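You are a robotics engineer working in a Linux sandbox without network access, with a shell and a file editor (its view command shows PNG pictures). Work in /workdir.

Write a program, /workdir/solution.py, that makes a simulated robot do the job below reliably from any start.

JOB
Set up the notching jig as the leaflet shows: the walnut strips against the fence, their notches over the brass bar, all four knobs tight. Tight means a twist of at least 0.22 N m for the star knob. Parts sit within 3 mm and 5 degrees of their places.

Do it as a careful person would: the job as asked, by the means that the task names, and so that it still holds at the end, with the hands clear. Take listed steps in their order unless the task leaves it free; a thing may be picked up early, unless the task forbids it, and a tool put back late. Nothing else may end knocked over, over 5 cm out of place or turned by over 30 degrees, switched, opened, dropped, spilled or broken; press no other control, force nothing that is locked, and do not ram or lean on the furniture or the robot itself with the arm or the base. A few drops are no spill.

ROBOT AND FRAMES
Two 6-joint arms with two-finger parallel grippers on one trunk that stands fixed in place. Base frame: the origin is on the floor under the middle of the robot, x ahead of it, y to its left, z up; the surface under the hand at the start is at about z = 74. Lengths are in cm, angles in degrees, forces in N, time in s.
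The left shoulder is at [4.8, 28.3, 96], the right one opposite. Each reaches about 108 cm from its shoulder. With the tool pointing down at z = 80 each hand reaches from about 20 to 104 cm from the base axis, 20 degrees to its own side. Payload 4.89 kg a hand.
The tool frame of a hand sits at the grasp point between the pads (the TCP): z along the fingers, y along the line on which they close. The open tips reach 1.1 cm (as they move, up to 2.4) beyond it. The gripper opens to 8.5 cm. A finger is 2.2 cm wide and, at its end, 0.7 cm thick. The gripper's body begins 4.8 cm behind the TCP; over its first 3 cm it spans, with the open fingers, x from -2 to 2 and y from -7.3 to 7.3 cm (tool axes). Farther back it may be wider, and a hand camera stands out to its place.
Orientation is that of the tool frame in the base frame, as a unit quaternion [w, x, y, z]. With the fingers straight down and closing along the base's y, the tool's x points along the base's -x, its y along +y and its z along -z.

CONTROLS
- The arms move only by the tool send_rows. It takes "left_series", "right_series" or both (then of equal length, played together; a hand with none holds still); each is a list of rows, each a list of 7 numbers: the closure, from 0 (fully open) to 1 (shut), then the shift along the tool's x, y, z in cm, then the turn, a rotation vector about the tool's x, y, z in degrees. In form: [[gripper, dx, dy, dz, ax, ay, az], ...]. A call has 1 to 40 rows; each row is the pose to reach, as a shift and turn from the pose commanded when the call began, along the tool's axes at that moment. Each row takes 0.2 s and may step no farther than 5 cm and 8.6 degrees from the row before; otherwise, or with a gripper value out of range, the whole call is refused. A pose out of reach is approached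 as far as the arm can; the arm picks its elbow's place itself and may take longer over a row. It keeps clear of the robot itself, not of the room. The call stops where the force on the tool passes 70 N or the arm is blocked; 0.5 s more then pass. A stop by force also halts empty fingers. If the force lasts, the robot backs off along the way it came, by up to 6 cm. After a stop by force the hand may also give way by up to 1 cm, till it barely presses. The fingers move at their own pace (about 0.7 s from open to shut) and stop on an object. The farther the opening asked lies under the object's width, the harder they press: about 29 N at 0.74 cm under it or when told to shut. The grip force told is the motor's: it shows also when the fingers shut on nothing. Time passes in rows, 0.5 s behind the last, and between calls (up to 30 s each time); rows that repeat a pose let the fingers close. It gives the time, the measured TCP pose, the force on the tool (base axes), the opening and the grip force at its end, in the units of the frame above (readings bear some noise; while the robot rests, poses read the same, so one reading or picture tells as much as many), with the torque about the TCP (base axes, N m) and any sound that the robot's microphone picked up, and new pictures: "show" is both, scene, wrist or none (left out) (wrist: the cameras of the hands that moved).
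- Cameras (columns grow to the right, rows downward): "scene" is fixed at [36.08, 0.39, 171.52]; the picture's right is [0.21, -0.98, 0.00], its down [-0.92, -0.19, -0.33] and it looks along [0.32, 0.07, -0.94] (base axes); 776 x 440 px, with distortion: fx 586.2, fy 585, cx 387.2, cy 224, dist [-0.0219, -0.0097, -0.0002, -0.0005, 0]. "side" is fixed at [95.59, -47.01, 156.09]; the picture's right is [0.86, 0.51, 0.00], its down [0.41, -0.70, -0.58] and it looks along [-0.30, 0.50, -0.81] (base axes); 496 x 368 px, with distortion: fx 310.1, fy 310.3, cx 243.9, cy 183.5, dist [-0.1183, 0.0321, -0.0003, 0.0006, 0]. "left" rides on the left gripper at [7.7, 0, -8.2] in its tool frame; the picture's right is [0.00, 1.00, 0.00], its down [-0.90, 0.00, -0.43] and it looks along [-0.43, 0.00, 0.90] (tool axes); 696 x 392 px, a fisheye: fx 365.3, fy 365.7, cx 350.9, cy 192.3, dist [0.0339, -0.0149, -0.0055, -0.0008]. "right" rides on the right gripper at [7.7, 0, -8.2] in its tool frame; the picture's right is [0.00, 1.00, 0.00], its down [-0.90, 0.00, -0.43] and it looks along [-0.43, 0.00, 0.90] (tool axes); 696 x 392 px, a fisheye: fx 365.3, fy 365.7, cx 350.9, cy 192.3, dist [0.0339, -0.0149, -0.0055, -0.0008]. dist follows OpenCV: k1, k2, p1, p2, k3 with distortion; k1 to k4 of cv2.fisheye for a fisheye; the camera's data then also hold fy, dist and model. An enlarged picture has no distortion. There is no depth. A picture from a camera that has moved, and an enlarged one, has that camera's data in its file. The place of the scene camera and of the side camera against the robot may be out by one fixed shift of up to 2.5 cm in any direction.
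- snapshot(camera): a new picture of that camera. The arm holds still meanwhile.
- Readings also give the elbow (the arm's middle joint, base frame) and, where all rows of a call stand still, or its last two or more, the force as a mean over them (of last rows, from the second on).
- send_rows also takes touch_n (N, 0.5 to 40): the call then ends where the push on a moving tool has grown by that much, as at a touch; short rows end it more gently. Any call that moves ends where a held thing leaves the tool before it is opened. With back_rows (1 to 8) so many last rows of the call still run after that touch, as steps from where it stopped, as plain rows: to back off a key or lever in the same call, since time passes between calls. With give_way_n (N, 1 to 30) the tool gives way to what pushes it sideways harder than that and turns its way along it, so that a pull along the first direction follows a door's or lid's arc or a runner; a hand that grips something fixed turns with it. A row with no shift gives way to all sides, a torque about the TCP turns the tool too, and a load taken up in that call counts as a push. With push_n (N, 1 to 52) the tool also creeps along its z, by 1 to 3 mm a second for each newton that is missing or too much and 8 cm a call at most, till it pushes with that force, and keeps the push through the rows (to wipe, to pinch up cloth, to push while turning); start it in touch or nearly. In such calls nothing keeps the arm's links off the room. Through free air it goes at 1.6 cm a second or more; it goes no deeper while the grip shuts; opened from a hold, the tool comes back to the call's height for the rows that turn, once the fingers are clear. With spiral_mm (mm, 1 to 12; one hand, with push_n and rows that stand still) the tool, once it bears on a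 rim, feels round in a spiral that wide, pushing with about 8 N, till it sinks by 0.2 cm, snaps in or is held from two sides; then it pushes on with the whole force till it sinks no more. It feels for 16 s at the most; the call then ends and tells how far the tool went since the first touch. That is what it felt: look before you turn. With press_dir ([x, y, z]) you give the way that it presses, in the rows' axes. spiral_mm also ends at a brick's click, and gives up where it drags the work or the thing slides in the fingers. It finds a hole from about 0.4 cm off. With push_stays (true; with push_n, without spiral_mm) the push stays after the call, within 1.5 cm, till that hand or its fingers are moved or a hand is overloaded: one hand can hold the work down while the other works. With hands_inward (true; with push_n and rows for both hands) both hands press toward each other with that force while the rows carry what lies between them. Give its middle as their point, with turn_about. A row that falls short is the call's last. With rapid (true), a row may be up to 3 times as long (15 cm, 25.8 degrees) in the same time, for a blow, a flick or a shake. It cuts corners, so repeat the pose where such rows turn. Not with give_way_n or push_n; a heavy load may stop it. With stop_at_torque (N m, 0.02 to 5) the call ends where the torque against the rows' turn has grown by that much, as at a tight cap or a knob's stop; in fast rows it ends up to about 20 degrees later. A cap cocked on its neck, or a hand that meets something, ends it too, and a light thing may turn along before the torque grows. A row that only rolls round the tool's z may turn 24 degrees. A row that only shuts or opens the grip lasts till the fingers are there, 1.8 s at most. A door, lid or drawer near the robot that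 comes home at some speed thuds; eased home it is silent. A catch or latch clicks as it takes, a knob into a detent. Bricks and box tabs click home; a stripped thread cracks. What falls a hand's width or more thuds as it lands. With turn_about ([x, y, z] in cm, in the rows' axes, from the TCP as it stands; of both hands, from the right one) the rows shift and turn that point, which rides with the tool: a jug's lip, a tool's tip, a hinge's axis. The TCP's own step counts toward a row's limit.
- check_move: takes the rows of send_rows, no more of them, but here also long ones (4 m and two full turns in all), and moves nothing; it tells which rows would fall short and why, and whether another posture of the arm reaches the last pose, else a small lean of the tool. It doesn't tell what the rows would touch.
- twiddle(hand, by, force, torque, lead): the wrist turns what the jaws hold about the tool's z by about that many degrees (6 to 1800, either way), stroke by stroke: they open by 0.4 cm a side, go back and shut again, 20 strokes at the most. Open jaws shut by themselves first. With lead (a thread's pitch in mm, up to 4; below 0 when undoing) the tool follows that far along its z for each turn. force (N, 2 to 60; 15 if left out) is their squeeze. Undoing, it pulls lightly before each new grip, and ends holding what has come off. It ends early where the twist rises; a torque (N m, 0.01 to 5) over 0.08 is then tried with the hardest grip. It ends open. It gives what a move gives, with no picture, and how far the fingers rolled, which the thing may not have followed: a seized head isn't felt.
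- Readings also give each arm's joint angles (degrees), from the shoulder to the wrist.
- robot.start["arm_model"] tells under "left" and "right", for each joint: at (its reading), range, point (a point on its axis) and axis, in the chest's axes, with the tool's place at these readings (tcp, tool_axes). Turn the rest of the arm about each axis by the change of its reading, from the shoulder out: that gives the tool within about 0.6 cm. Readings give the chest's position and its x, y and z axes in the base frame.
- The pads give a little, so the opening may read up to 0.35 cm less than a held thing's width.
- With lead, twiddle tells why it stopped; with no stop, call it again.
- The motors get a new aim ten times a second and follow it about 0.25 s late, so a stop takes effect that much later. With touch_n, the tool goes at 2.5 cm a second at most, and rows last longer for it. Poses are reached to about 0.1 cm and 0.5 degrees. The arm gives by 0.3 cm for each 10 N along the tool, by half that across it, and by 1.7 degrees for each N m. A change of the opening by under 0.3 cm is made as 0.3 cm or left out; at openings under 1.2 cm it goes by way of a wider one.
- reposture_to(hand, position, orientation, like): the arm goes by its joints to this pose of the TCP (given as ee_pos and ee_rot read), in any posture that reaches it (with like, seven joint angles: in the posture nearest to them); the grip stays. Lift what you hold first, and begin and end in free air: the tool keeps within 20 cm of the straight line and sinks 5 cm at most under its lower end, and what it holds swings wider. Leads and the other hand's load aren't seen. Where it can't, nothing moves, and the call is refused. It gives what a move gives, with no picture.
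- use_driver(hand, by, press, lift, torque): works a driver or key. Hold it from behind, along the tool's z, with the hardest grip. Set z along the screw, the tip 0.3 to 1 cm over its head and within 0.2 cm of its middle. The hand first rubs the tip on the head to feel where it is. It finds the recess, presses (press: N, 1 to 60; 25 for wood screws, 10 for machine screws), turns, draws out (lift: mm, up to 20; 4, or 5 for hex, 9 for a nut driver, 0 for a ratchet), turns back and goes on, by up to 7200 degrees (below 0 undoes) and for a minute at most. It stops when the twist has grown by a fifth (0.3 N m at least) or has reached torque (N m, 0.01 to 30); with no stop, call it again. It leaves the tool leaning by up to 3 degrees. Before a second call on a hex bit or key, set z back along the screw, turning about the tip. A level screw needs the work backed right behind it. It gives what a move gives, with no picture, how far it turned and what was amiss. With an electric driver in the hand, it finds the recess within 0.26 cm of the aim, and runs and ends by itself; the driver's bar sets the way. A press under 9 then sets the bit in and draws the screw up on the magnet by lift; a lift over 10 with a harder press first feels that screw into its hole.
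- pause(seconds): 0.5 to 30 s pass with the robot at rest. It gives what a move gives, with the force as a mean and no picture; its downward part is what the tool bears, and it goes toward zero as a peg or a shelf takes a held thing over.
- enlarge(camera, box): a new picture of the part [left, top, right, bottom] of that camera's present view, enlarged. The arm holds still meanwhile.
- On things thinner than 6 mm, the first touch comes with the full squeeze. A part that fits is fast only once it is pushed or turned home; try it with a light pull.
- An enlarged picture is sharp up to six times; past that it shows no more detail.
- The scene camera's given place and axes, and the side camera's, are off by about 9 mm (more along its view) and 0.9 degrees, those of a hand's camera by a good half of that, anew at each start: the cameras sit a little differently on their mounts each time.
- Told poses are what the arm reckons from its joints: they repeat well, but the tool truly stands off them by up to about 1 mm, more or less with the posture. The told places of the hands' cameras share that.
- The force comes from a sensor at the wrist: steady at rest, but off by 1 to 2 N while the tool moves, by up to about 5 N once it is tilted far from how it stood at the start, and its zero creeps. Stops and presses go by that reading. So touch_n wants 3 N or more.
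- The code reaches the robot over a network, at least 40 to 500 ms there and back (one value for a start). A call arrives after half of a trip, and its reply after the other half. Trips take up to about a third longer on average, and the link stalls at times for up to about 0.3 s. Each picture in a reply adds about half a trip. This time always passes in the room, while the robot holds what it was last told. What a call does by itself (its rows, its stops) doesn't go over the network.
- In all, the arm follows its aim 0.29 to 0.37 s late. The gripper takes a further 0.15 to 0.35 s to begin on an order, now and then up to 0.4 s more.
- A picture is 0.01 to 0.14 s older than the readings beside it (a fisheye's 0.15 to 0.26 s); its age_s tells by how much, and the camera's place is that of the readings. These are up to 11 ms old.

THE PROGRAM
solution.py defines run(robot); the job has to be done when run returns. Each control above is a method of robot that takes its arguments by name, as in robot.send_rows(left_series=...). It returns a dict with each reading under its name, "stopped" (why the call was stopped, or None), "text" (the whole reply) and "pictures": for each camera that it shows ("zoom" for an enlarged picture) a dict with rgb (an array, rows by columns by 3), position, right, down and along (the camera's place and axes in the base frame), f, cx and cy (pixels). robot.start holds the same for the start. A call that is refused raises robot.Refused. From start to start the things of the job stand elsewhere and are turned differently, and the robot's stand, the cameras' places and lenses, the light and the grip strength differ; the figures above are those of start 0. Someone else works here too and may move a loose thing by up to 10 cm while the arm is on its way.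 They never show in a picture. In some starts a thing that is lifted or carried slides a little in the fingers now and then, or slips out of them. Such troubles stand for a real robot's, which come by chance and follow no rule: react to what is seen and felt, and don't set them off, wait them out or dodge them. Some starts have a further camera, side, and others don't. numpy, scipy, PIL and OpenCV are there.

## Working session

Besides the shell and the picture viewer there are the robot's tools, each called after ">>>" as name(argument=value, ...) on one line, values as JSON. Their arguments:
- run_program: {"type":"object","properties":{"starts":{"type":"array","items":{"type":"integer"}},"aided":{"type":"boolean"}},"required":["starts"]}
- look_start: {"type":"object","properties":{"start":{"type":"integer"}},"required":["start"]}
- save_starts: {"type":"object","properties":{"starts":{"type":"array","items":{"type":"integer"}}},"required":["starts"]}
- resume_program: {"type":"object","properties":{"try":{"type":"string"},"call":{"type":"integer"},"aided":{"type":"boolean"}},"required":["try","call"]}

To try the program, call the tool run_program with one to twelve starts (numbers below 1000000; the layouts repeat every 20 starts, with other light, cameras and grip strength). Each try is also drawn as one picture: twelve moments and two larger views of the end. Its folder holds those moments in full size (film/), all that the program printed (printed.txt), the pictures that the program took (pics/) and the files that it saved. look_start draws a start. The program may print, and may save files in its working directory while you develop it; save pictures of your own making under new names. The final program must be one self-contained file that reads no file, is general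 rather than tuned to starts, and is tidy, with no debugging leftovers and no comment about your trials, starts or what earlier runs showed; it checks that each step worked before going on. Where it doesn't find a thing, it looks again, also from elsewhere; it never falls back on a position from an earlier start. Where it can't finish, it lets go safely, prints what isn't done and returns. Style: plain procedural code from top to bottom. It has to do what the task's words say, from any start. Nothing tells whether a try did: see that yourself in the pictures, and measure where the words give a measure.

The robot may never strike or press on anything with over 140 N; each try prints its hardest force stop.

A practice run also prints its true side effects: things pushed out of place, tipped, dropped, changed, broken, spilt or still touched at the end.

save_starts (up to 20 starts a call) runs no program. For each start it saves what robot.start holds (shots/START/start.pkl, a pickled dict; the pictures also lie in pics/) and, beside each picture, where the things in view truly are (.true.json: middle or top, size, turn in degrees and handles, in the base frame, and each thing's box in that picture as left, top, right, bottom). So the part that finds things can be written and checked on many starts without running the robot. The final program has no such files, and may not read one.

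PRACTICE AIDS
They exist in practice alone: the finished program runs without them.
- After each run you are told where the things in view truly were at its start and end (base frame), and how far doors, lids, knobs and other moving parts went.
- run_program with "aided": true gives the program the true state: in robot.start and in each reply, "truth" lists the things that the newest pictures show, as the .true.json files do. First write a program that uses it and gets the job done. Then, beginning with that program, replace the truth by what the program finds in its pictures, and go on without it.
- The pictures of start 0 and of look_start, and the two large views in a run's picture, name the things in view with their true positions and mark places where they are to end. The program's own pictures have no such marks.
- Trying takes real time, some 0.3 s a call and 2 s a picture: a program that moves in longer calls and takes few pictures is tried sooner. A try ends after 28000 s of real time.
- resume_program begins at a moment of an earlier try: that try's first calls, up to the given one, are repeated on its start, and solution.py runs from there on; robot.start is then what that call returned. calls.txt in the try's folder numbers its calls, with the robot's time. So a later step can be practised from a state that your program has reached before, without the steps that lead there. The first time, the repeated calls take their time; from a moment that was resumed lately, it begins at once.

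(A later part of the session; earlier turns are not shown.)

```bash
cd /workdir; cat src/a_base.py src/b_see.py
```

```text
"""Sets up the notching jig: fence, two knobs, brass bar, four strips, two hold-down arms, two knobs.

Lengths are in cm, angles in degrees. A pose is a pair (position, rotation matrix) in the base frame.
"""
import cv2
import numpy as np
from scipy.spatial.transform import Rotation

HANDS = ("left", "right")
OTHER = {"left": "right", "right": "left"}
SIDE = {"left": 1, "right": -1}
UP = np.array([0.0, 0.0, 1.0])
FINGERS_DOWN = np.diag([-1.0, 1.0, -1.0])
FULL_GAP = 8.5
SHOULDER = (4.8, 28.3)

# What the program has learnt so far: readings, camera corrections, where the board and the placed parts are.
S = {}


class Failed(Exception):
    """A step did not work."""


# ---------------------------------------------------------------- geometry

def turn(*vector):
    return cv2.Rodrigues(np.radians(np.array(vector, float).ravel()))[0]


def turn_z(angle):
    return turn(0, 0, angle)


def turn_vector(rotation):
    return Rotation.from_matrix(rotation).as_rotvec(degrees=True)


def wrap(angle, period=360.0):
    return (angle + period / 2) % period - period / 2


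def unit(vector):
    return vector / (np.linalg.norm(vector, axis=-1, keepdims=True) + 1e-12)


def chain(a, b):
    return a[0] + a[1] @ b[0], a[1] @ b[1]


def inverse(a):
    return -a[1].T @ a[0], a[1].T


def place_points(pose, points):
    return np.asarray(points, float) @ pose[1].T + pose[0]


def level(position, yaw=0.0):
    return np.array(position, float), turn_z(yaw)


def raised(pose, height):
    return pose[0] + height * UP, pose[1]


def heading(rotation):
    """The turn about the vertical, told by the y axis, which stays level in tools and parts."""
    return np.degrees(np.arctan2(-rotation[0, 1], rotation[1, 1]))


def lean(rotation):
    return np.degrees(np.arccos(np.clip(abs(rotation[2, 2]), 0, 1)))


def roll_of(pose):
    """How far a part is turned about its length."""
    return np.degrees(np.arctan2(pose[1][2, 1], pose[1][2, 2]))


def pointing_down(yaw, pitch=0.0):
    return turn_z(yaw) @ FINGERS_DOWN @ turn(0, pitch, 0)


def on_board(x, y, z, yaw=0.0):
    return chain(S["board"], level((x, y, z), yaw))


def from_board(point):
    return place_points(inverse(S["board"]), point)


# ---------------------------------------------------------------- moving

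def call(name, **arguments):
    try:
        reply = getattr(S["robot"], name)(**arguments)
    except S["robot"].Refused as refusal:
        raise Failed("the robot refused a call: %s" % refusal)
    S["now"].update({key: value for key, value in reply.items() if key.startswith(HANDS)})
    return reply


def tool(hand):
    w, x, y, z = S["now"][hand + "_ee_rot"]
    return np.array(S["now"][hand + "_ee_pos"]) + S["shift"][hand], Rotation.from_quat([x, y, z, w]).as_matrix()


def gap(hand):
    return S["now"][hand + "_finger_gap"]


def force(hand):
    return np.array(S["now"][hand + "_contact_force"], float)


def tip_depth(opening):
    """How far the finger tips reach beyond the TCP; they swing on an arc."""
    return np.sqrt(5.7 ** 2 - (opening / 2 - 0.55) ** 2) - 3.25


def wrist_middle(hand, position):
    """The tool's heading at which the wrist is in the middle of its range: straight away from the shoulder."""
    return np.degrees(np.arctan2(position[1] - SHOULDER[1] * SIDE[hand], position[0] - SHOULDER[0]))


def wrist_yaw(hand, pose):
    """The heading, counted so that it lies within the range that the wrist can turn through."""
    middle = wrist_middle(hand, pose[0])
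    return middle + wrap(heading(pose[1]) - middle)


def rows_to(hand, start, goals, step):
    """Poses from start through the goals, in steps that one row may take."""
    poses = []
    for goal in goals:
        yaw0, yaw1 = wrist_yaw(hand, start), wrist_yaw(hand, goal)
        rest = turn_z(-yaw0) @ start[1]
        tilt = turn_vector(rest.T @ turn_z(-yaw1) @ goal[1])
        count = int(max(np.linalg.norm(goal[0] - start[0]) / step, (abs(yaw1 - yaw0) + np.linalg.norm(tilt)) / 8)) + 1
        for share in np.arange(1, count + 1) / count:
            poses.append((start[0] + share * (goal[0] - start[0]),
                          turn_z(yaw0 + share * (yaw1 - yaw0)) @ rest @ turn(share * tilt)))
        start = goal
    return poses


def closure(hand, opening=None):
    if opening is not None:
        S["closure"][hand] = float(np.clip(1 - opening / FULL_GAP, 0, 1))
    return S["closure"][hand]


def send(hand, rows, **options):
    """Runs the rows; tells whether they ended at the touch or the twist that the options ask for."""
    why = call("send_rows", **{hand + "_series": rows}, **options)["stopped"]
    if why and ("left the tool" in why or not ("asked" in why or "spiral_mm" in options)):
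        raise Failed("the %s hand was stopped: %s" % (hand, why))
    return bool(why)


def move(hand, *goals, opening=None, step=4.0, rest=0, **options):
    """Takes the tool through the goals in straight lines; tells whether a touch ended that."""
    poses = rows_to(hand, tool(hand), goals or [tool(hand)], step)
    poses += [poses[-1]] * rest
    while poses:
        start, rows = inverse(tool(hand)), []
        while poses and len(rows) < 40:
            shift, rotation = chain(start, poses[0])
            if rows and np.linalg.norm(turn_vector(rotation)) > 168:
                break
            rows.append([closure(hand, opening), *map(float, shift), *map(float, turn_vector(rotation))])
            poses.pop(0)
        if send(hand, rows, **options):
            return True
        if poses:
            poses = rows_to(hand, tool(hand), poses[:1], step) + poses[1:]
    return False


def nudge(hand, shift, **options):
    position, rotation = tool(hand)
    return move(hand, (position + np.array(shift, float), rotation), **options)


def set_fingers(hand, opening):
    move(hand, opening=opening, rest=1)


def rolling(hand, angle, step=22, sink=0.0):
    """Rows that turn the tool about its own axis, clockwise as seen from above."""
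    count = int(np.ceil(abs(angle) / step))
    return [[closure(hand), 0, 0, sink * k / count, 0, 0, angle * k / count] for k in range(1, count + 1)]


def travel(hand, goal, height, **options):
    """Rises to the height, crosses over in front of the leaflet, which stands behind the board, and comes down."""
    way = [raised(pose, max(0, height - pose[0][2])) for pose in (tool(hand), goal)]
    if S["board"] and np.linalg.norm(way[1][0] - way[0][0]) > 15:
        way[1:1] = [(position - max(0, from_board(position)[0] - 8) * S["board"][1][:, 0], rotation)
                    for position, rotation in way]
    way = [tool(hand), *way, goal]
    steps = [pose for before, pose in zip(way, way[1:]) if np.linalg.norm(pose[0] - before[0]) > 0.5]
    move(hand, *steps[:-1], goal, **options)


def venture(hand, *goals, **options):
    """Moves slowly among things that may be in the way, and rises again at a touch; tells whether it got there."""
    if move(hand, *goals, step=1.5, rest=2, touch_n=8, **options):
        nudge(hand, 5 * UP, rest=2)
        return False
    return True


def away_from_leaflet(point):
    """The heading at which a hand over this point has its camera clear of the leaflet."""
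    x, y, _ = from_board(point)
    return -np.sign(y) * np.clip(6 * (x - 3), 0, 60)


def park(hand):
    spot = np.array([50.0, 46.0 * SIDE[hand], S["table"] + 30])
    if np.linalg.norm(tool(hand)[0] - spot) > 2:
        travel(hand, (spot, pointing_down(0)), S["table"] + 16)


def hand_for(point):
    """The hand on the point's side of the board; the other one gets out of its way."""
    hand = "left" if point[1] > S["board"][0][1] + 5 else "right"
    park(OTHER[hand])
    return hand


# ---------------------------------------------------------------- cameras

def make_view(camera, picture):
    """A picture with its camera's told pose (axes as columns) and, for a hand, the fingers that are in its way."""
    view = dict(picture, camera=camera, blocks=[])
    u, _, vt = np.linalg.svd(np.array([picture["right"], picture["down"], picture["along"]], float).T)
    view["told"] = np.array(picture["position"], float), u @ vt
    view["smooth"] = cv2.GaussianBlur(picture["rgb"].astype(np.float32), (0, 0), 0.8)
    if camera in HANDS:
        view["tool"] = tool(camera)
        view["blocks"] = finger_blocks(camera)
    return view


def finger_blocks(hand):
    """Boxes (pose, low corner, high corner) that hold the fingers and the gripper's body."""
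    half, tip = gap(hand) / 2, tip_depth(gap(hand))
    boxes = [((-2.2, -7.5, -16), (2.2, 7.5, -4.6))]
    for sign in (1, -1):
        for low, high in (((-1.25, half - 0.03, -5), (1.25, half + 1.0, tip + 0.15)),
                          ((-1.5, half + 0.6, -5), (1.5, half + 2.4, tip - 1.8))):
            corners = np.array([low, high]) * (1, sign, 1)
            boxes.append((corners.min(0), corners.max(0)))
    return [(tool(hand), np.array(low, float), np.array(high, float)) for low, high in boxes]


def camera_pose(view, correction=None):
    """The told pose, put right by a shift and turn on the mount (6 numbers) and a shift in the base frame."""
    if correction is None:
        correction = S["correction"][view["camera"]]
    position, rotation = chain(view["told"], (correction[:3], turn(correction[3:])))
    return position + S["camera shift"][view["camera"]], rotation


def project(view, points, correction=None):
    position, rotation = camera_pose(view, correction)
    local = (np.asarray(points, float) - position) @ rotation
    depth = np.maximum(local[..., 2], 1e-3)
    x, y = local[..., 0] / depth, local[..., 1] / depth
    k, r2 = view.get("dist"), x * x + y * y
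    if k is not None and view["model"] == "fisheye":
        radius = np.sqrt(r2) + 1e-12
        angle = np.arctan(radius)
        scale = angle * np.polyval([*k[::-1], 1], angle ** 2) / radius
        x, y = x * scale, y * scale
    elif k is not None:
        scale = np.polyval([k[4], k[1], k[0], 1], np.minimum(r2, 1.2))
        x, y = (x * scale + 2 * k[2] * x * y + k[3] * (r2 + 2 * x * x),
                y * scale + k[2] * (r2 + 2 * y * y) + 2 * k[3] * x * y)
    return np.stack([view["f"] * x + view["cx"], view.get("fy", view["f"]) * y + view["cy"]], -1)


def in_picture(view, pixels, margin=2):
    height, width = view["rgb"].shape[:2]
    return ((pixels > margin) & (pixels < (width - 1 - margin, height - 1 - margin))).all(-1)


def hidden(view, points, blocks=()):
    """Which points lie behind the fingers or behind other boxes."""
    eye = camera_pose(view)[0]
    behind = np.zeros(points.shape[:-1], bool)
    for (position, rotation), low, high in [*view["blocks"], *blocks]:
        origin, rays = (eye - position) @ rotation, (points - eye) @ rotation + 1e-9
        a, b = (low - origin) / rays, (high - origin) / rays
        enter, leave = np.minimum(a, b).max(-1), np.maximum(a, b).min(-1)
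        behind |= (enter < leave) & (enter < 0.997) & (leave > 0)
    return behind


def pixel_size(view, point):
    return np.linalg.norm(point - camera_pose(view)[0]) / view["f"]


def snapshot(camera):
    return make_view(camera, call("snapshot", camera=camera)["pictures"][camera])


def close_up(hand, point, radius):
    """An enlarged picture of what lies within the radius of the point."""
    view = dict(S["lens"][hand], told=chain(tool(hand), S["mount"][hand]))
    height, width = view["rgb"].shape[:2]
    half = np.clip(radius / pixel_size(view, point), 60, height / 2 - 2)
    middle = np.clip(project(view, point), half, (width - half, height - half))
    box = [int(value) for value in (*(middle - half), *(middle + half))]
    return make_view(hand, call("enlarge", camera=hand, box=box)["pictures"]["zoom"])


def viewpoint(hand, point, distance, yaw=0.0, pitch=0.0, above=0.0):
    """The tool's pose at which the camera has the point so many degrees above its picture's middle."""
    rotation = pointing_down(yaw, pitch)
    seen = chain(S["mount"][hand], (distance * turn(above, 0, 0) @ UP, np.eye(3)))[0]
    return np.array(point, float) - rotation @ seen, rotation


# ---------------------------------------------------------------- shapes
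# A shape is an array of samples of its edges: point, tangent and the normals of the two faces that meet there.

def edge(start, end, normal_a, normal_b, spacing, least=3):
    start, end = np.array(start, float), np.array(end, float)
    count = max(least, int(np.linalg.norm(end - start) / spacing))
    return [(start + share * (end - start), unit(end - start), normal_a, normal_b)
            for share in (np.arange(count) + 1) / (count + 1)]


def outline(corners, z, spacing):
    """A closed line that is drawn on a level face."""
    return [sample for a, b in zip(corners, np.roll(corners, -1, 0))
            for sample in edge((*a, z), (*b, z), UP, UP, spacing)]


def rectangle(x0, x1, y0, y1):
    return np.array([(x0, y0), (x1, y0), (x1, y1), (x0, y1)], float)


def round_points(x, y, z, radius, count, ripple):
    """Points and tangents of a level circle; with a ripple, of a six-pointed star."""
    angles = (np.arange(count) + 0.5) * 2 * np.pi / count
    reach = radius + ripple * np.cos(6 * angles)
    points = np.stack([x + reach * np.cos(angles), y + reach * np.sin(angles), np.full(count, z)], 1)
    return points, unit(np.roll(points, -1, 0) - np.roll(points, 1, 0))


def ring(x, y, z, radius, count=16, ripple=0.0, normal=UP):
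    """A round line that is drawn on a level face."""
    return [(point, way, normal, normal) for point, way in zip(*round_points(x, y, z, radius, count, ripple))]


def drum(top, bottom, radius, count, ripple=0.0):
    """The edges of a round body that show only where they make its outline."""
    samples = []
    points, ways = round_points(0, 0, 0, radius, count, ripple)
    for point, way, next_way in zip(points, ways, np.roll(ways, -1, 0)):
        outward = np.cross(way, UP)
        samples += [(point + top * UP, way, outward, UP), (point + bottom * UP, way, outward, -UP)]
        samples += edge(point + bottom * UP, point + top * UP, outward, np.cross(next_way, UP), 0.3)
    return samples


def prism(profile, half_width, spacing):
    """The edges of an anticlockwise (x, z) profile that is drawn out along y."""
    corners = np.array([(x, 0, z) for x, z in profile], float)
    across, samples = np.array([0.0, 1.0, 0.0]), []
    normals = np.cross(across, unit(np.roll(corners, -1, 0) - corners))
    for i, corner in enumerate(corners):
        following = corners[(i + 1) % len(corners)]
        for side in (across, -across):
            samples += edge(corner + half_width * side, following + half_width * side, normals[i], side, spacing, 7)
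        samples += edge(corner - half_width * across, corner + half_width * across, normals[i - 1], normals[i],
                        min(spacing, half_width / 3))
    return samples


def block(half_length, half_width, height, spacing):
    return prism([(-half_length, -height), (half_length, -height), (half_length, 0), (-half_length, 0)],
                 half_width, spacing)


# Each thing has its origin on its top face, at its middle or its hole, and its length along x.
# The board alone is longer in y: its x runs from the hold-down studs toward the fence.
BOARD_HEIGHT = 2.0
STUD_TOP = 4.6
FENCE_STUDS = [(5.6, 11.2), (5.6, -11.2)]
ARM_STUDS = [(-2.0, 7.2), (-2.0, -7.2)]
SLOT = rectangle(-2.65, 3.45, -0.325, 0.325)
MARK = rectangle(-3.02, 8.0, -3.9, -3.3)
ARM_PROFILE = [(-4.2, -3.2), (-2.8, -3.2), (-2.8, -1.2), (5.2, -1.2), (5.2, -0.3), (4.7, 0), (-4.2, 0)]
STRIP_PROFILE = [(-10.8, -2), (-0.33, -2), (-0.33, -1), (0.33, -1), (0.33, -2), (10.8, -2), (10.8, 0), (-10.8, 0)]
SHAPES = {
    "board": outline(rectangle(-8, 8, -15.5, 15.5), 0, 1.0) + outline(SLOT, 0, 0.4) + outline(MARK, 0, 0.6),
    "fence": block(15, 2.1, 3.2, 0.8) + [sample for x in (-11.2, 11.2) for sample in ring(x, 0, 0, 0.45)],
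    "bar": block(3, 0.3, 1.7, 0.25),
    "strip": prism(STRIP_PROFILE, 0.35, 0.5),
    "arm": prism(ARM_PROFILE, 1.2, 0.4) + ring(0, 0, 0, 0.45) + ring(0, 0, -1.2, 0.45, normal=-UP),
    "knob": (ring(0, 0, 0, 0.5, 24) + ring(0, 0, 0, 0.655, 48, 0.1) + ring(0, 0, -2.4, 0.44, 24, normal=-UP)
             + drum(-0.12, -1.3, 1.71, 72, 0.25) + drum(-1.55, -2.4, 1.04, 36)),
}
SHAPES = {kind: np.array(samples, float) for kind, samples in SHAPES.items()}
BOXES = {
    "board": [((-8, -15.5, -2), (8, 15.5, 0))],
    "fence": [((-15, -2.1, -3.2), (15, 2.1, 0))],
    "bar": [((-3, -0.3, -1.7), (3, 0.3, 0))],
    "strip": [((-10.8, -0.35, -2), (10.8, 0.35, 0))],
    "arm": [((-4.2, -1.2, -1.2), (4.7, 1.2, 0)), ((-4.2, -1.2, -3.2), (-2.8, 1.2, -1.2))],
    "knob": [((-1.1, -1.4, -1.5), (1.1, 1.4, 0)), ((-1.5, -0.55, -1.5), (1.5, 0.55, 0)),
             ((-0.7, -0.7, -2.4), (0.7, 0.7, -1.5))],
}
SYMMETRY = {"board": 360, "fence": 180, "bar": 180, "strip": 180, "arm": 360, "knob": 60}


def middle_of(kind, pose):
    low, high = BOXES[kind][0]
    return place_points(pose, (np.array(low) + high) / 2)


def bottom_of(kind, pose):
    """The height of the part's lowest point."""
    return place_points(pose, SHAPES[kind][:, 0])[:, 2].min()


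def blocks_of(kind, pose, grown=0.0):
    return [(pose, np.array(low) - grown, np.array(high) + grown) for low, high in BOXES[kind]]


def placed_blocks():
    return [box for kind, pose in S["placed"] for box in blocks_of(kind, pose, -0.02)]


# ---------------------------------------------------------------- fitting shapes to pictures

def visible_samples(view, kind, pose, blocks):
    shape = SHAPES[kind]
    points = place_points(pose, shape[:, 0])
    sight = unit(camera_pose(view)[0] - points)
    facing = np.sort(np.einsum("nij,nj->ni", shape[:, 2:] @ pose[1].T, sight), axis=1)
    sharp = (shape[:, 2] == shape[:, 3]).all(1) | (kind != "knob")
    shown = (sharp & (facing[:, 0] > 0.2)) | ((facing[:, 0] < 0) & (facing[:, 1] > 0))
    shown &= in_picture(view, project(view, points), 5)
    return shape[shown & ~hidden(view, points, [*blocks, *blocks_of(kind, pose, -0.04)])]


def find_edges(view, pose, samples, reach):
    """For each sample: the nearby edge in the picture, the normal it was sought along, and its contrast."""
    points = place_points(pose, samples[:, 0])
    pixels = project(view, points)
    along = unit(project(view, points + 0.02 * samples[:, 1] @ pose[1].T) - pixels)
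    normals = along[:, ::-1] * (-1, 1)
    steps = np.arange(-reach - 1.5, reach + 1.51, 0.5)
    profile = 0
    for slide in (-1.5, 0, 1.5):
        grid = ((pixels + slide * along)[:, None] + steps[:, None] * normals[:, None]).astype(np.float32)
        profile += cv2.remap(view["smooth"], grid, None, cv2.INTER_LINEAR, borderMode=cv2.BORDER_REPLICATE) / 3
    slope, steps = np.linalg.norm(profile[:, 4:] - profile[:, :-4], axis=2), steps[2:-2]
    before, middle, after = slope[:, :-2], slope[:, 1:-1], slope[:, 2:]
    peaks = middle * ((middle >= after) & (middle > before))
    best = np.arange(len(pixels)), np.argmax(np.sqrt(peaks) * np.exp(-0.5 * (steps[1:-1] / reach) ** 2), axis=1)
    fine = 0.5 * (before[best] - after[best]) / np.minimum(before[best] - 2 * middle[best] + after[best], -1e-6)
    offsets = steps[1:-1][best[1]] + 0.5 * np.clip(fine, -1, 1)
    return pixels + offsets[:, None] * normals, normals, peaks[best]


def fit_numbers(kind, views, model, spread, reaches, blocks=()):
    """Finds the numbers, each near zero within its spread, at which model(numbers) -> (pose, camera correction)
    lays the shape on the pictures' edges. Gives them with the share of the visible samples that lie on an edge."""
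    spread, numbers, share = np.array(spread, float), np.zeros(len(spread)), 0.0
    for reach in reaches:
        pose, correction = model(numbers)
        matches, shown = [], 0
        for view in views:
            if correction is not None:
                S["correction"][view["camera"]] = correction
            samples = visible_samples(view, kind, pose, blocks)
            if len(samples):
                size = pixel_size(view, place_points(pose, samples[:, 0].mean(0)))
                pixels = max(2.5, reach / size)
                found, normals, contrast = find_edges(view, pose, samples, pixels)
                good = contrast > 5
                matches.append((view, samples[good, 0], found[good], normals[good], max(0.6, pixels / 4),
                                max(1.2, 0.06 / size)))
                shown += len(samples)
        if sum(len(match[1]) for match in matches) < 10:
            return numbers, 0.0

        def misses(values):
            at, fix = model(values)
            return np.concatenate([((project(view, place_points(at, points), fix) - found) * normals).sum(1)
                                   for view, points, found, normals, _, _ in matches])

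        scale, near = (np.concatenate([np.full(len(match[1]), match[i]) for match in matches]) for i in (4, 5))
        miss = misses(numbers)
        slopes = np.stack([(misses(numbers + 1e-3 * axis) - miss) / 1e-3 for axis in np.eye(len(spread))], 1)
        change = np.zeros(len(spread))
        for _ in range(8):
            weights = 0.25 / (scale ** 2 + (miss + slopes @ change) ** 2)
            change = -np.linalg.solve(slopes.T @ (weights[:, None] * slopes) + np.diag(spread ** -2),
                                      slopes.T @ (weights * miss) + numbers / spread ** 2)
        numbers = numbers + change
        share = np.sum(np.abs(miss + slopes @ change) < near) / shown
    return numbers, share


def fit(kind, pose, views, spread, reaches=(0.5, 0.3, 0.15, 0.08, 0.05), blocks=(), axes=None):
    """The pose near the given one that fits the pictures, and how well it does (0 to 1).
    The spread tells how far it may be off: three shifts and three turns along the axes (those of the base)."""
    axes = np.eye(3) if axes is None else axes

    def model(numbers):
        return (pose[0] + axes @ numbers[:3], turn(axes @ numbers[3:]) @ pose[1]), None

    numbers, share = fit_numbers(kind, views, model, spread, reaches, blocks)
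    return model(numbers)[0], share


def best_fit(kind, guesses, views, spread, enough=2.0, **options):
    """The best of the fits that start from the guesses; stops at one that is good enough."""
    best = guesses[0], 0.0
    for guess in guesses:
        best = max(best, fit(kind, guess, views, spread, **options), key=lambda result: result[1])
        if best[1] >= enough:
            break
    return best
```

```bash
cd /workdir; cat src/c_find.py
```

```text
# ---------------------------------------------------------------- searching pictures

CELL = {"board": 0.3, "fence": 0.2, "bar": 0.1, "strip": 0.12, "arm": 0.15, "knob": 0.12}


def plan_view(view, middle, size, cell):
    """A level square round the middle as seen from straight above: its points, their shades, and which are seen."""
    steps = np.arange(-size, size, cell)
    points = middle + np.stack(np.meshgrid(steps, steps, [0.0], indexing="ij"), -1)[:, :, 0]
    pixels = project(view, points)
    colours = cv2.remap(view["smooth"], pixels.astype(np.float32), None, cv2.INTER_LINEAR,
                        borderMode=cv2.BORDER_REPLICATE)
    return points, np.log(colours + 15), in_picture(view, pixels) & ~hidden(view, points)


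def edge_maps(shades, seen):
    """For edges that run in each of 18 directions: how clearly one passes through each cell."""
    gx, gy = np.gradient(cv2.GaussianBlur(shades, (0, 0), 0.7), axis=(0, 1))
    xx, xy, yy = ((a * b).sum(-1) for a, b in ((gx, gx), (gx, gy), (gy, gy)))
    strength = np.sqrt(xx + yy) + 1e-6
    clear = seen * np.minimum(strength / 0.08, 1) * (strength / cv2.dilate(strength, np.ones((5, 5)))) ** 0.7
    return [(clear * ((xx * s * s - 2 * xy * s * c + yy * c * c) / strength ** 2) ** 6).astype(np.float32)
            for c, s in ((np.cos(angle), np.sin(angle)) for angle in np.radians(np.arange(0, 180, 10)))]


def ramp(values, low, high):
    return np.clip((values - low) / (high - low), 0, 1)


def material(kind, shades):
    """How much each colour looks like the stuff that this kind of thing is made of."""
    red, green, blue = np.moveaxis(shades, -1, 0)
    if kind == "knob":
        return ramp(np.maximum(np.abs(2 * green - red - blue - 0.05) / 0.12, np.abs(red - blue - 0.07) / 0.25), 1.7, 0.7)
    if kind == "strip":
        return ramp(red - green, 0.02, 0.08) * ramp(red + blue - 2 * green, -0.14, -0.06)
    warm = ramp(red - green, -0.08, -0.02)
    if kind == "bar":
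        yellow, glaring = ramp(green - blue, 0.42, 0.58), ramp(np.exp(green), 205, 235)
        return warm * (0.4 + 0.6 * np.maximum(yellow, glaring))
    return warm


def spine_of(kind):
    """Points along the part's middle; for the knob, round its hole."""
    if kind == "knob":
        return round_points(0, 0, -0.7, 1.1, 16, 0)[0]
    low, high = np.array(BOXES[kind][0])
    return np.linspace(0.95 * low, 0.95 * high, 16) * (1, 0, 0) + (0, 0, (low[2] + high[2]) / 2)


def search(kind, view, middle, size, count=6, rest=np.eye(3)):
    """The poses that agree best with the picture, with their scores. The part is turned as the rest says,
    and the lowest point of its shape is at the middle's height."""
    shape = SHAPES[kind] @ rest.T
    samples = shape[shape[:, 2:, 2].max(1) > 0.8]
    samples = samples[np.linspace(0, len(samples) - 1, min(70, len(samples))).astype(int)]
    centre = (samples[:, 0].min(0) + samples[:, 0].max(0)) / 2
    centre[2] = np.median(samples[:, 0, 2])
    samples[:, 0] -= centre
    spine = spine_of(kind) @ rest.T - centre
    lengthwise = np.abs(samples[:, 1, 0]) > 0.7
    side = np.where(lengthwise, samples[:, 0, 1], samples[:, 0, 0]) > 0
    groups = [(samples[(lengthwise == long) & (side == which)], 0.3 if long else 0.2)
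              for long in (True, False) for which in (True, False)]
    radius, cell = np.linalg.norm(samples[:, 0], axis=1).max(), CELL[kind]
    margin = int(radius / cell) + 2
    top = middle + (centre[2] - shape[:, 0, 2].min()) * UP
    points, shades, seen = plan_view(view, top, size + margin * cell, cell)
    maps, stuff, inner = edge_maps(shades, seen), material(kind, shades), len(points) - 2 * margin

    def shifted(cells, offset):
        i, j = np.round(offset[:2] / cell).astype(int) + margin
        return cells[i:i + inner, j:j + inner]

    best, yaws = np.zeros((2, inner, inner), np.float32)
    for yaw in np.arange(0, SYMMETRY[kind], min(5, np.degrees(1.5 * cell / radius))):
        score = sum(shifted(stuff, point) for point in spine @ turn_z(yaw).T) / len(spine)
        for group, weight in groups:
            score *= (sum(shifted(maps[round(np.degrees(np.arctan2(way[1], way[0])) / 10) % 18], point)
                          for point, way in group[:, :2] @ turn_z(yaw).T) / len(group)) ** weight
        yaws[score > best] = yaw
        best = np.maximum(best, score)
    found = []
    for _ in range(count):
        i, j = np.unravel_index(np.argmax(best), best.shape)
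        found.append((float(best[i, j]), chain(level(points[i + margin, j + margin], yaws[i, j]), (-centre, rest))))
        reach = 0.5 * radius * turn_z(yaws[i, j])[1::-1, 0] / cell
        cv2.line(best, np.int32((j, i) - reach), np.int32((j, i) + reach), 0, int(2.4 / cell))
    return found


def dark_spots(view, middle, size, count=6):
    """Where the picture shows a dark patch as big as a knob, as (score, point)."""
    cell = CELL["knob"]
    points, shades, seen = plan_view(view, middle, size + 3, cell)
    darker = cv2.medianBlur(np.uint8(40 * shades[..., 1]), int(4 / cell) * 2 + 1) / 40 - shades[..., 1]
    dark = np.float32(seen * material("knob", shades) * ramp(darker, -0.3, -0.1) * np.clip(0.7 + darker, 0.7, 1))
    reach = cell * np.hypot(*np.mgrid[-26:27, -26:27])
    body, round_it = (cv2.filter2D(dark, -1, part / part.sum()) for part in (reach < 1.5, abs(reach - 2.7) < 0.4))
    best, found = body * (1 - round_it) ** 2, []
    for _ in range(count):
        i, j = np.unravel_index(np.argmax(best), best.shape)
        found.append((float(best[i, j]), points[i, j]))
        cv2.circle(best, (int(j), int(i)), int(2.6 / cell), 0, -1)
    return found


def looks_like(kind, views, pose, blocks=()):
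    """How much of the part, were it at this pose, shows the right stuff in the pictures (0 to 1)."""
    low, high = np.array(BOXES[kind][0]) + np.array([[0.15], [-0.15]])
    inside = np.stack(np.meshgrid(*map(np.linspace, low, high, (12, 2, 4))), -1).reshape(-1, 3)
    points = place_points(pose, spine_of(kind) if kind == "knob" else inside)
    if kind == "bar":
        points = points[points[:, 2] > points[:, 2].max() - 0.15] + 0.15 * UP
    shares = []
    for view in views:
        pixels = project(view, points)
        columns, rows = np.round(pixels[in_picture(view, pixels) & ~hidden(view, points, blocks)]).astype(int).T
        shares += list(material(kind, np.log(view["smooth"][rows, columns] + 15)))
    return np.mean(shares or 0.0)


# ---------------------------------------------------------------- finding the board

LYING = (0.5, 0.5, 0.01, 0.02, 0.02, 2)


def board_in(view, middle, size):
    """The board in a picture whose camera is only roughly placed, or None."""
    guesses = [(position, rotation @ turn_z(yaw)) for _, (position, rotation) in search("board", view, middle, size, 4)
               for yaw in (0, 180)]
    shares = [fit("board", guess, [view], (2, 2, 2, 0.5, 0.5, 3), (0.4, 0.3, 0.2, 0.15))[1] for guess in guesses]
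    print("board_in", np.round(shares, 2))  #dev
    return guesses[np.argmax(shares)] if max(shares) > 0.8 else None


def find_board():
    """Finds the board roughly: in the first pictures, else by looking over the table with a hand."""
    middle = np.array([68.0, 0.0, S["table"] + BOARD_HEIGHT])
    for camera, picture in S["robot"].start["pictures"].items():
        S["board"] = board_in(make_view(camera, picture), middle, 30)
        if S["board"]:
            return
    park("left")
    for spot in middle + np.array([(0, 0, 0), (-8, -20, 0), (-8, 20, 0), (-20, 0, 0)]):
        move("right", viewpoint("right", spot, 42, 0, 5), rest=2)
        S["board"] = board_in(snapshot("right"), spot, 25)
        if S["board"]:
            return
    raise Failed("the board is nowhere to be seen")


def calibrate(hand):
    """Looks at the board from several sides to learn how the camera sits on this hand, and where the board is."""
    park(OTHER[hand])
    views = []
    for aside, yaw, pitch, distance in ((0, 0, 15, 34), (12, 0, -5, 22), (0, 0, -20, 24), (0, 50, 10, 26),
                                        (0, 100, -5, 21), (-12, 0, -5, 22), (0, -100, -5, 21), (0, -50, 10, 26)):
        point = on_board(0, aside * SIDE[hand], 0)[0]
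        move(hand, viewpoint(hand, point, distance, yaw * SIDE[hand], pitch), rest=2)
        views.append(close_up(hand, point, 20))
        if len(views) == 1:
            S["board"] = board_in(views[0], point, 14) or S["board"]
    terms = np.vstack([np.hstack([view["tool"][1], np.eye(3)]) for view in views])
    offsets = np.concatenate([view["told"][0] - view["tool"][0] for view in views])
    mount, drift = np.split(np.linalg.lstsq(terms, offsets, rcond=None)[0], 2)
    S["mount"][hand] = mount, S["mount"][hand][1]
    S["camera shift"][hand] = -drift
    board = S["board"]

    def model(numbers):
        return (board[0] + numbers[:3], turn_z(numbers[3]) @ board[1]), numbers[4:]

    numbers, share = fit_numbers("board", views, model, (1, 1, 1, 2, 1, 1, 1, 1, 1, 1),
                                 (1.2, 1.0, 0.7, 0.4, 0.25, 0.12, 0.08, 0.05))
    if share < 0.8:
        S["correction"][hand] = np.zeros(6)
        raise Failed("the %s camera does not make out the board" % hand)
    S["board"], S["correction"][hand] = model(numbers)
    report("calibrated", "board", S["board"], share, views[0])  #dev
    return S["board"][0]


def get_bearings():
    """Finds the board, and makes both hands and their cameras agree on where it is."""
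    find_board()
    difference = -calibrate("right") + calibrate("left")
    if np.linalg.norm(difference) < 0.25:
        S["shift"]["right"] = S["shift"]["right"] + difference
        S["camera shift"]["right"] = S["camera shift"]["right"] + difference
    S["table"] = S["board"][0][2] - BOARD_HEIGHT


def set_board(board):
    change = chain(board, inverse(S["board"]))
    S["placed"] = [(kind, chain(change, pose)) for kind, pose in S["placed"]]
    S["board"] = board


def look_at_board(hand, load=()):
    """Measures the board from above; gives the picture. The load is what the hand holds: (kind, pose in the hand)."""
    for distance in (31, 42, 36):
        middle = S["board"][0]
        travel(hand, viewpoint(hand, middle, distance, 0, 0, 9), middle[2] + 11, rest=2)
        view = close_up(hand, middle, 20) if distance == 31 else snapshot(hand)
        if load:
            view["blocks"] += blocks_of(load[0], chain(tool(hand), load[1]), 0.4)
        before, best = S["board"], (S["board"], 0.0)
        for guess in [before] + [pose for _, pose in search("board", view, middle, 14, 3)]:
            set_board(guess)
            best = max(best, fit("board", guess, [view], LYING, blocks=placed_blocks()), key=lambda result: result[1])
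            if best[1] > 0.85:
                break
        set_board(best[0] if best[1] > 0.7 else before)
        report("board", "board", best[0], best[1], view, before, placed_blocks())  #dev
        if best[1] > 0.7:
            return view
    raise Failed("the board is not to be made out")


# ---------------------------------------------------------------- finding loose parts

# How a part may rest, as (roll about its length, slope toward +x): the right way up, and fallen over.
STANDING = {"fence": [(0, 0)], "bar": [(0, 0)], "strip": [(0, 0)], "arm": [(0, 14), (0, 0)], "knob": [(0, 0)]}
FALLEN = {"fence": [(90, 0)], "bar": [(90, 0), (30, 0), (-30, 0)], "strip": [(90, 0), (28, 0), (-28, 0), (180, 0)],
          "arm": [(90, 0), (-90, 0), (180, 0)], "knob": [(54, 0), (90, 0), (135, 0), (180, 0)]}
# How high above the table it may rest: on the table, in a holder, on a holder, on the board, and askew on these.
SUPPORTS = (0, 0.65, 1.15, 2.0, 2.65)
LEAST_SCORE = {"fence": 0.45, "bar": 0.28, "strip": 0.28, "arm": 0.42, "knob": 0.45}
RADIUS = {"fence": 17.0, "bar": 5.0, "strip": 13.0, "arm": 7.0, "knob": 3.5}
# Where to look, in the board's frame: first round it, then farther out and on it.
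NEAR_SPOTS = [(0, 26), (-20, 26), (-16, 0), (-12, -26), (10, -28)]
FAR_SPOTS = [(8, 30), (-10, 38), (-24, 14), (0, 0), (-24, -14), (-20, -38), (0, -38), (18, -32)]


def overview(hand, spot):
    travel(hand, viewpoint(hand, spot, 32, 0, 10 if spot[0] < 80 else 0, 5), S["table"] + 13, opening=FULL_GAP, rest=2)
    return snapshot(hand)


def rest_turn(roll, slope):
    return turn(0, slope, 0) @ turn(roll, 0, 0)


def may_lie_at(view, point):
    """Whether a loose part may lie here: not in the jig, not in the leaflet behind it, not on the next bench."""
    x, y, _ = from_board(point)
    mounted = [box for kind, pose in S["placed"] for box in blocks_of(kind, pose, 0.3)]
    return abs(y) < 50 and not (x > 12 and -14 < y < 26) and not hidden(dict(view, blocks=[]), point[None], mounted)[0]


def candidates(kind, view, spot, size, rests):
    """Likely poses of loose parts of this kind, best first, as (score, pose)."""
    over_board = np.all(np.abs(from_board(spot)[:2]) < (9, 16.5))
    floor = np.array([spot[0], spot[1], S["table"] + (BOARD_HEIGHT if over_board else 0.35)])
    if kind == "knob":
        found = [(score, level(point + 0.75 * UP)) for score, point in dark_spots(view, floor + UP, size)]
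    else:
        found = [result for rest in rests for result in search(kind, view, floor, size, 6, rest_turn(*rest))]
    return [(score, pose) for score, pose in sorted(found, key=lambda result: -result[0])
            if score > LEAST_SCORE[kind] and may_lie_at(view, middle_of(kind, pose))]


def survey(spots, rests):
    """Looks over the table and notes where parts seem to lie; rests tells for each kind how they may."""
    for x, y in spots:
        spot = on_board(x, y, 0)[0]
        view = overview(hand_for(spot), spot)
        for kind in rests:
            S["seen"][kind] += [(score, middle_of(kind, pose))
                                for score, pose in candidates(kind, view, spot + (3, 0, 0), 19, rests[kind])]
    for kind in rests:
        distinct = []
        for score, point in sorted(S["seen"][kind], key=lambda sighting: -sighting[0]):
            if all(np.linalg.norm((point - other)[:2]) > 2.5 for _, other in distinct):
                distinct.append((score, point))
        S["seen"][kind] = distinct[:6]
        print("seen", kind, [(round(a, 2), b[:2].round().tolist()) for a, b in S["seen"][kind]])  #dev


def resting_poses(kind, pose, view):
    """The ways in which a part may rest so that it shows in the view about as at this pose."""
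    eye, middle = camera_pose(view)[0], middle_of(kind, pose)
    rotations = [pose[1], turn_z(180) @ pose[1]] if kind in ("strip", "arm") else [pose[1]]
    if kind == "knob":
        rotations = [turn_z(yaw) @ rest_turn(*rest) for rest in STANDING[kind] + FALLEN[kind]
                     for yaw in (range(0, 360, 30) if rest[0] % 180 else (0, 20, 40))]
    poses = []
    for support in SUPPORTS:
        for rotation in rotations:
            inner = middle_of(kind, (np.zeros(3), rotation))
            height = S["table"] + support + inner[2] - bottom_of(kind, (np.zeros(3), rotation))
            poses.append((eye + (middle - eye) * (height - eye[2]) / (middle[2] - eye[2]) - inner, rotation))
    return poses


def fit_resting(kind, pose, views, rough=False):
    """As fit, for a loose part: its foot may be hidden in a holder, and it must look like one and not be in the table."""
    holder = (level((0, 0, bottom_of(kind, pose))), np.array([-200, -200, -5]), np.array([200, 200, 0.55]))
    blocks = placed_blocks() + [holder] * (kind in ("bar", "strip") and bool(lean(pose[1]) < 45))
    if rough:
        pose, share = fit(kind, pose, views, (0.5, 0.5, 0.01, 0.3, 0.3, 5), (0.5, 0.3, 0.15), blocks)
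    else:
        pose, share = fit(kind, pose, views, (0.3, 0.3, 0.1, 1, 1, 3), (0.15, 0.1, 0.08, 0.05), blocks)
    return pose, share * looks_like(kind, views, pose, blocks) * (bottom_of(kind, pose) > S["table"] - 0.45)


def neighbours(kind, pose):
    """Poses that are easily mistaken for this one."""
    along, middle = pose[1][:, 0], middle_of(kind, pose)
    shifts = [x * along for x in (-1.4, -0.7, 0.7, 1.4)]
    shifts += [y * np.cross(UP, along) + z * UP for y in (-1.2, -0.6, 0, 0.6, 1.2) for z in (-0.6, 0, 0.6)]
    rolls = {sign * roll for roll, _ in STANDING[kind] + FALLEN[kind] for sign in (1, -1)}
    turns = [turn(roll - roll_of(pose), 0, 0) for roll in sorted(rolls)]
    if kind == "knob":
        turns = [turn(25, 0, 0), turn(-25, 0, 0), turn(0, 25, 0), turn(0, -25, 0), turn_z(30)]
    return ([(pose[0] + shift, pose[1]) for shift in shifts]
            + [(middle - middle_of(kind, (np.zeros(3), pose[1] @ each)), pose[1] @ each) for each in turns])


def best_rest(kind, guesses, views):
    """The pose that fits the pictures best, from any of the guesses or near the best of them, and how well it does."""
    def merit(result):
        return result[1] - 0.03 * (result[0][1][2, 2] < 0.95)

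    best = guesses[0], 0.0
    for _ in range(3):
        rough = sorted((fit_resting(kind, guess, views, True) for guess in guesses), key=merit)
        best = max([best] + [fit_resting(kind, pose, views) for pose, _ in rough[-6:]], key=merit)
        guesses = neighbours(kind, best[0])
    return best


def examine(hand, kind, guesses, view):
    """Looks at a place from two more sides; gives (hand, the part's pose, the pictures), or None if none is there."""
    point, views = middle_of(kind, guesses[0]), [view]
    for yaw in away_from_leaflet(point) + np.array([-50, 50]):
        goal = viewpoint(hand, point, 16 + 0.7 * RADIUS[kind], yaw, 0, 5)
        venture(hand, goal, opening=4.7 if kind == "knob" else FULL_GAP)
        views.append(close_up(hand, point, RADIUS[kind] + 1))
    pose, share = best_rest(kind, guesses, views)
    report("look", kind, pose, share, views[-1], extra=(looks_like(kind, views, pose), roll_of(pose)))  #dev
    mounted = any(np.linalg.norm(middle_of(kind, pose) - middle_of(*part)) < 0.5 for part in S["placed"])
    return (hand, pose, views) if share > 0.55 and not mounted else None


def places_to_look(kind):
    """Where such parts were seen; then where a new look round the table shows some."""
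    for spots in ([], NEAR_SPOTS, FAR_SPOTS):
        survey(spots, {kind: STANDING[kind] + FALLEN[kind]})
        while S["seen"][kind]:
            yield S["seen"][kind].pop(0)[1]


def appeal(kind, score, pose, spot):
    """Parts that stand, are near the spot and have not given trouble come first."""
    point = middle_of(kind, pose)
    awkward = sum(np.linalg.norm((point - other)[:2]) < 1.5 for other in S["awkward"])
    return score + 0.1 * (pose[1][2, 2] > 0.95) - 0.01 * np.linalg.norm(point - spot) - 0.2 * awkward


def locate(kind):
    """Finds a loose part of this kind; gives the hand that is over it, its pose and the pictures of it."""
    rejected = []
    for spot in places_to_look(kind):
        hand = hand_for(spot)
        for _ in range(3):
            view = overview(hand, spot)
            options = candidates(kind, view, spot, 13, STANDING[kind] + FALLEN[kind])
            poses = [pose for _, pose in sorted(options, key=lambda option: -appeal(kind, *option, spot))
                     if all(np.linalg.norm((middle_of(kind, pose) - other)[:2]) > 1 for other in rejected)]
            if not poses:
                break
            point = middle_of(kind, poses[0])
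            alike = [pose for pose in poses if np.linalg.norm((middle_of(kind, pose) - point)[:2]) < 2][:5]
            found = examine(hand, kind, [rest for pose in alike for rest in resting_poses(kind, pose, view)], view)
            if found:
                S["seen"][kind] = [(score, other) for score, other in [(0.5, spot)] + S["seen"][kind]
                                   if np.linalg.norm((other - middle_of(kind, found[1]))[:2]) > 2]
                return found
            rejected.append(point)
    raise Failed("no loose %s is to be seen" % kind)
```

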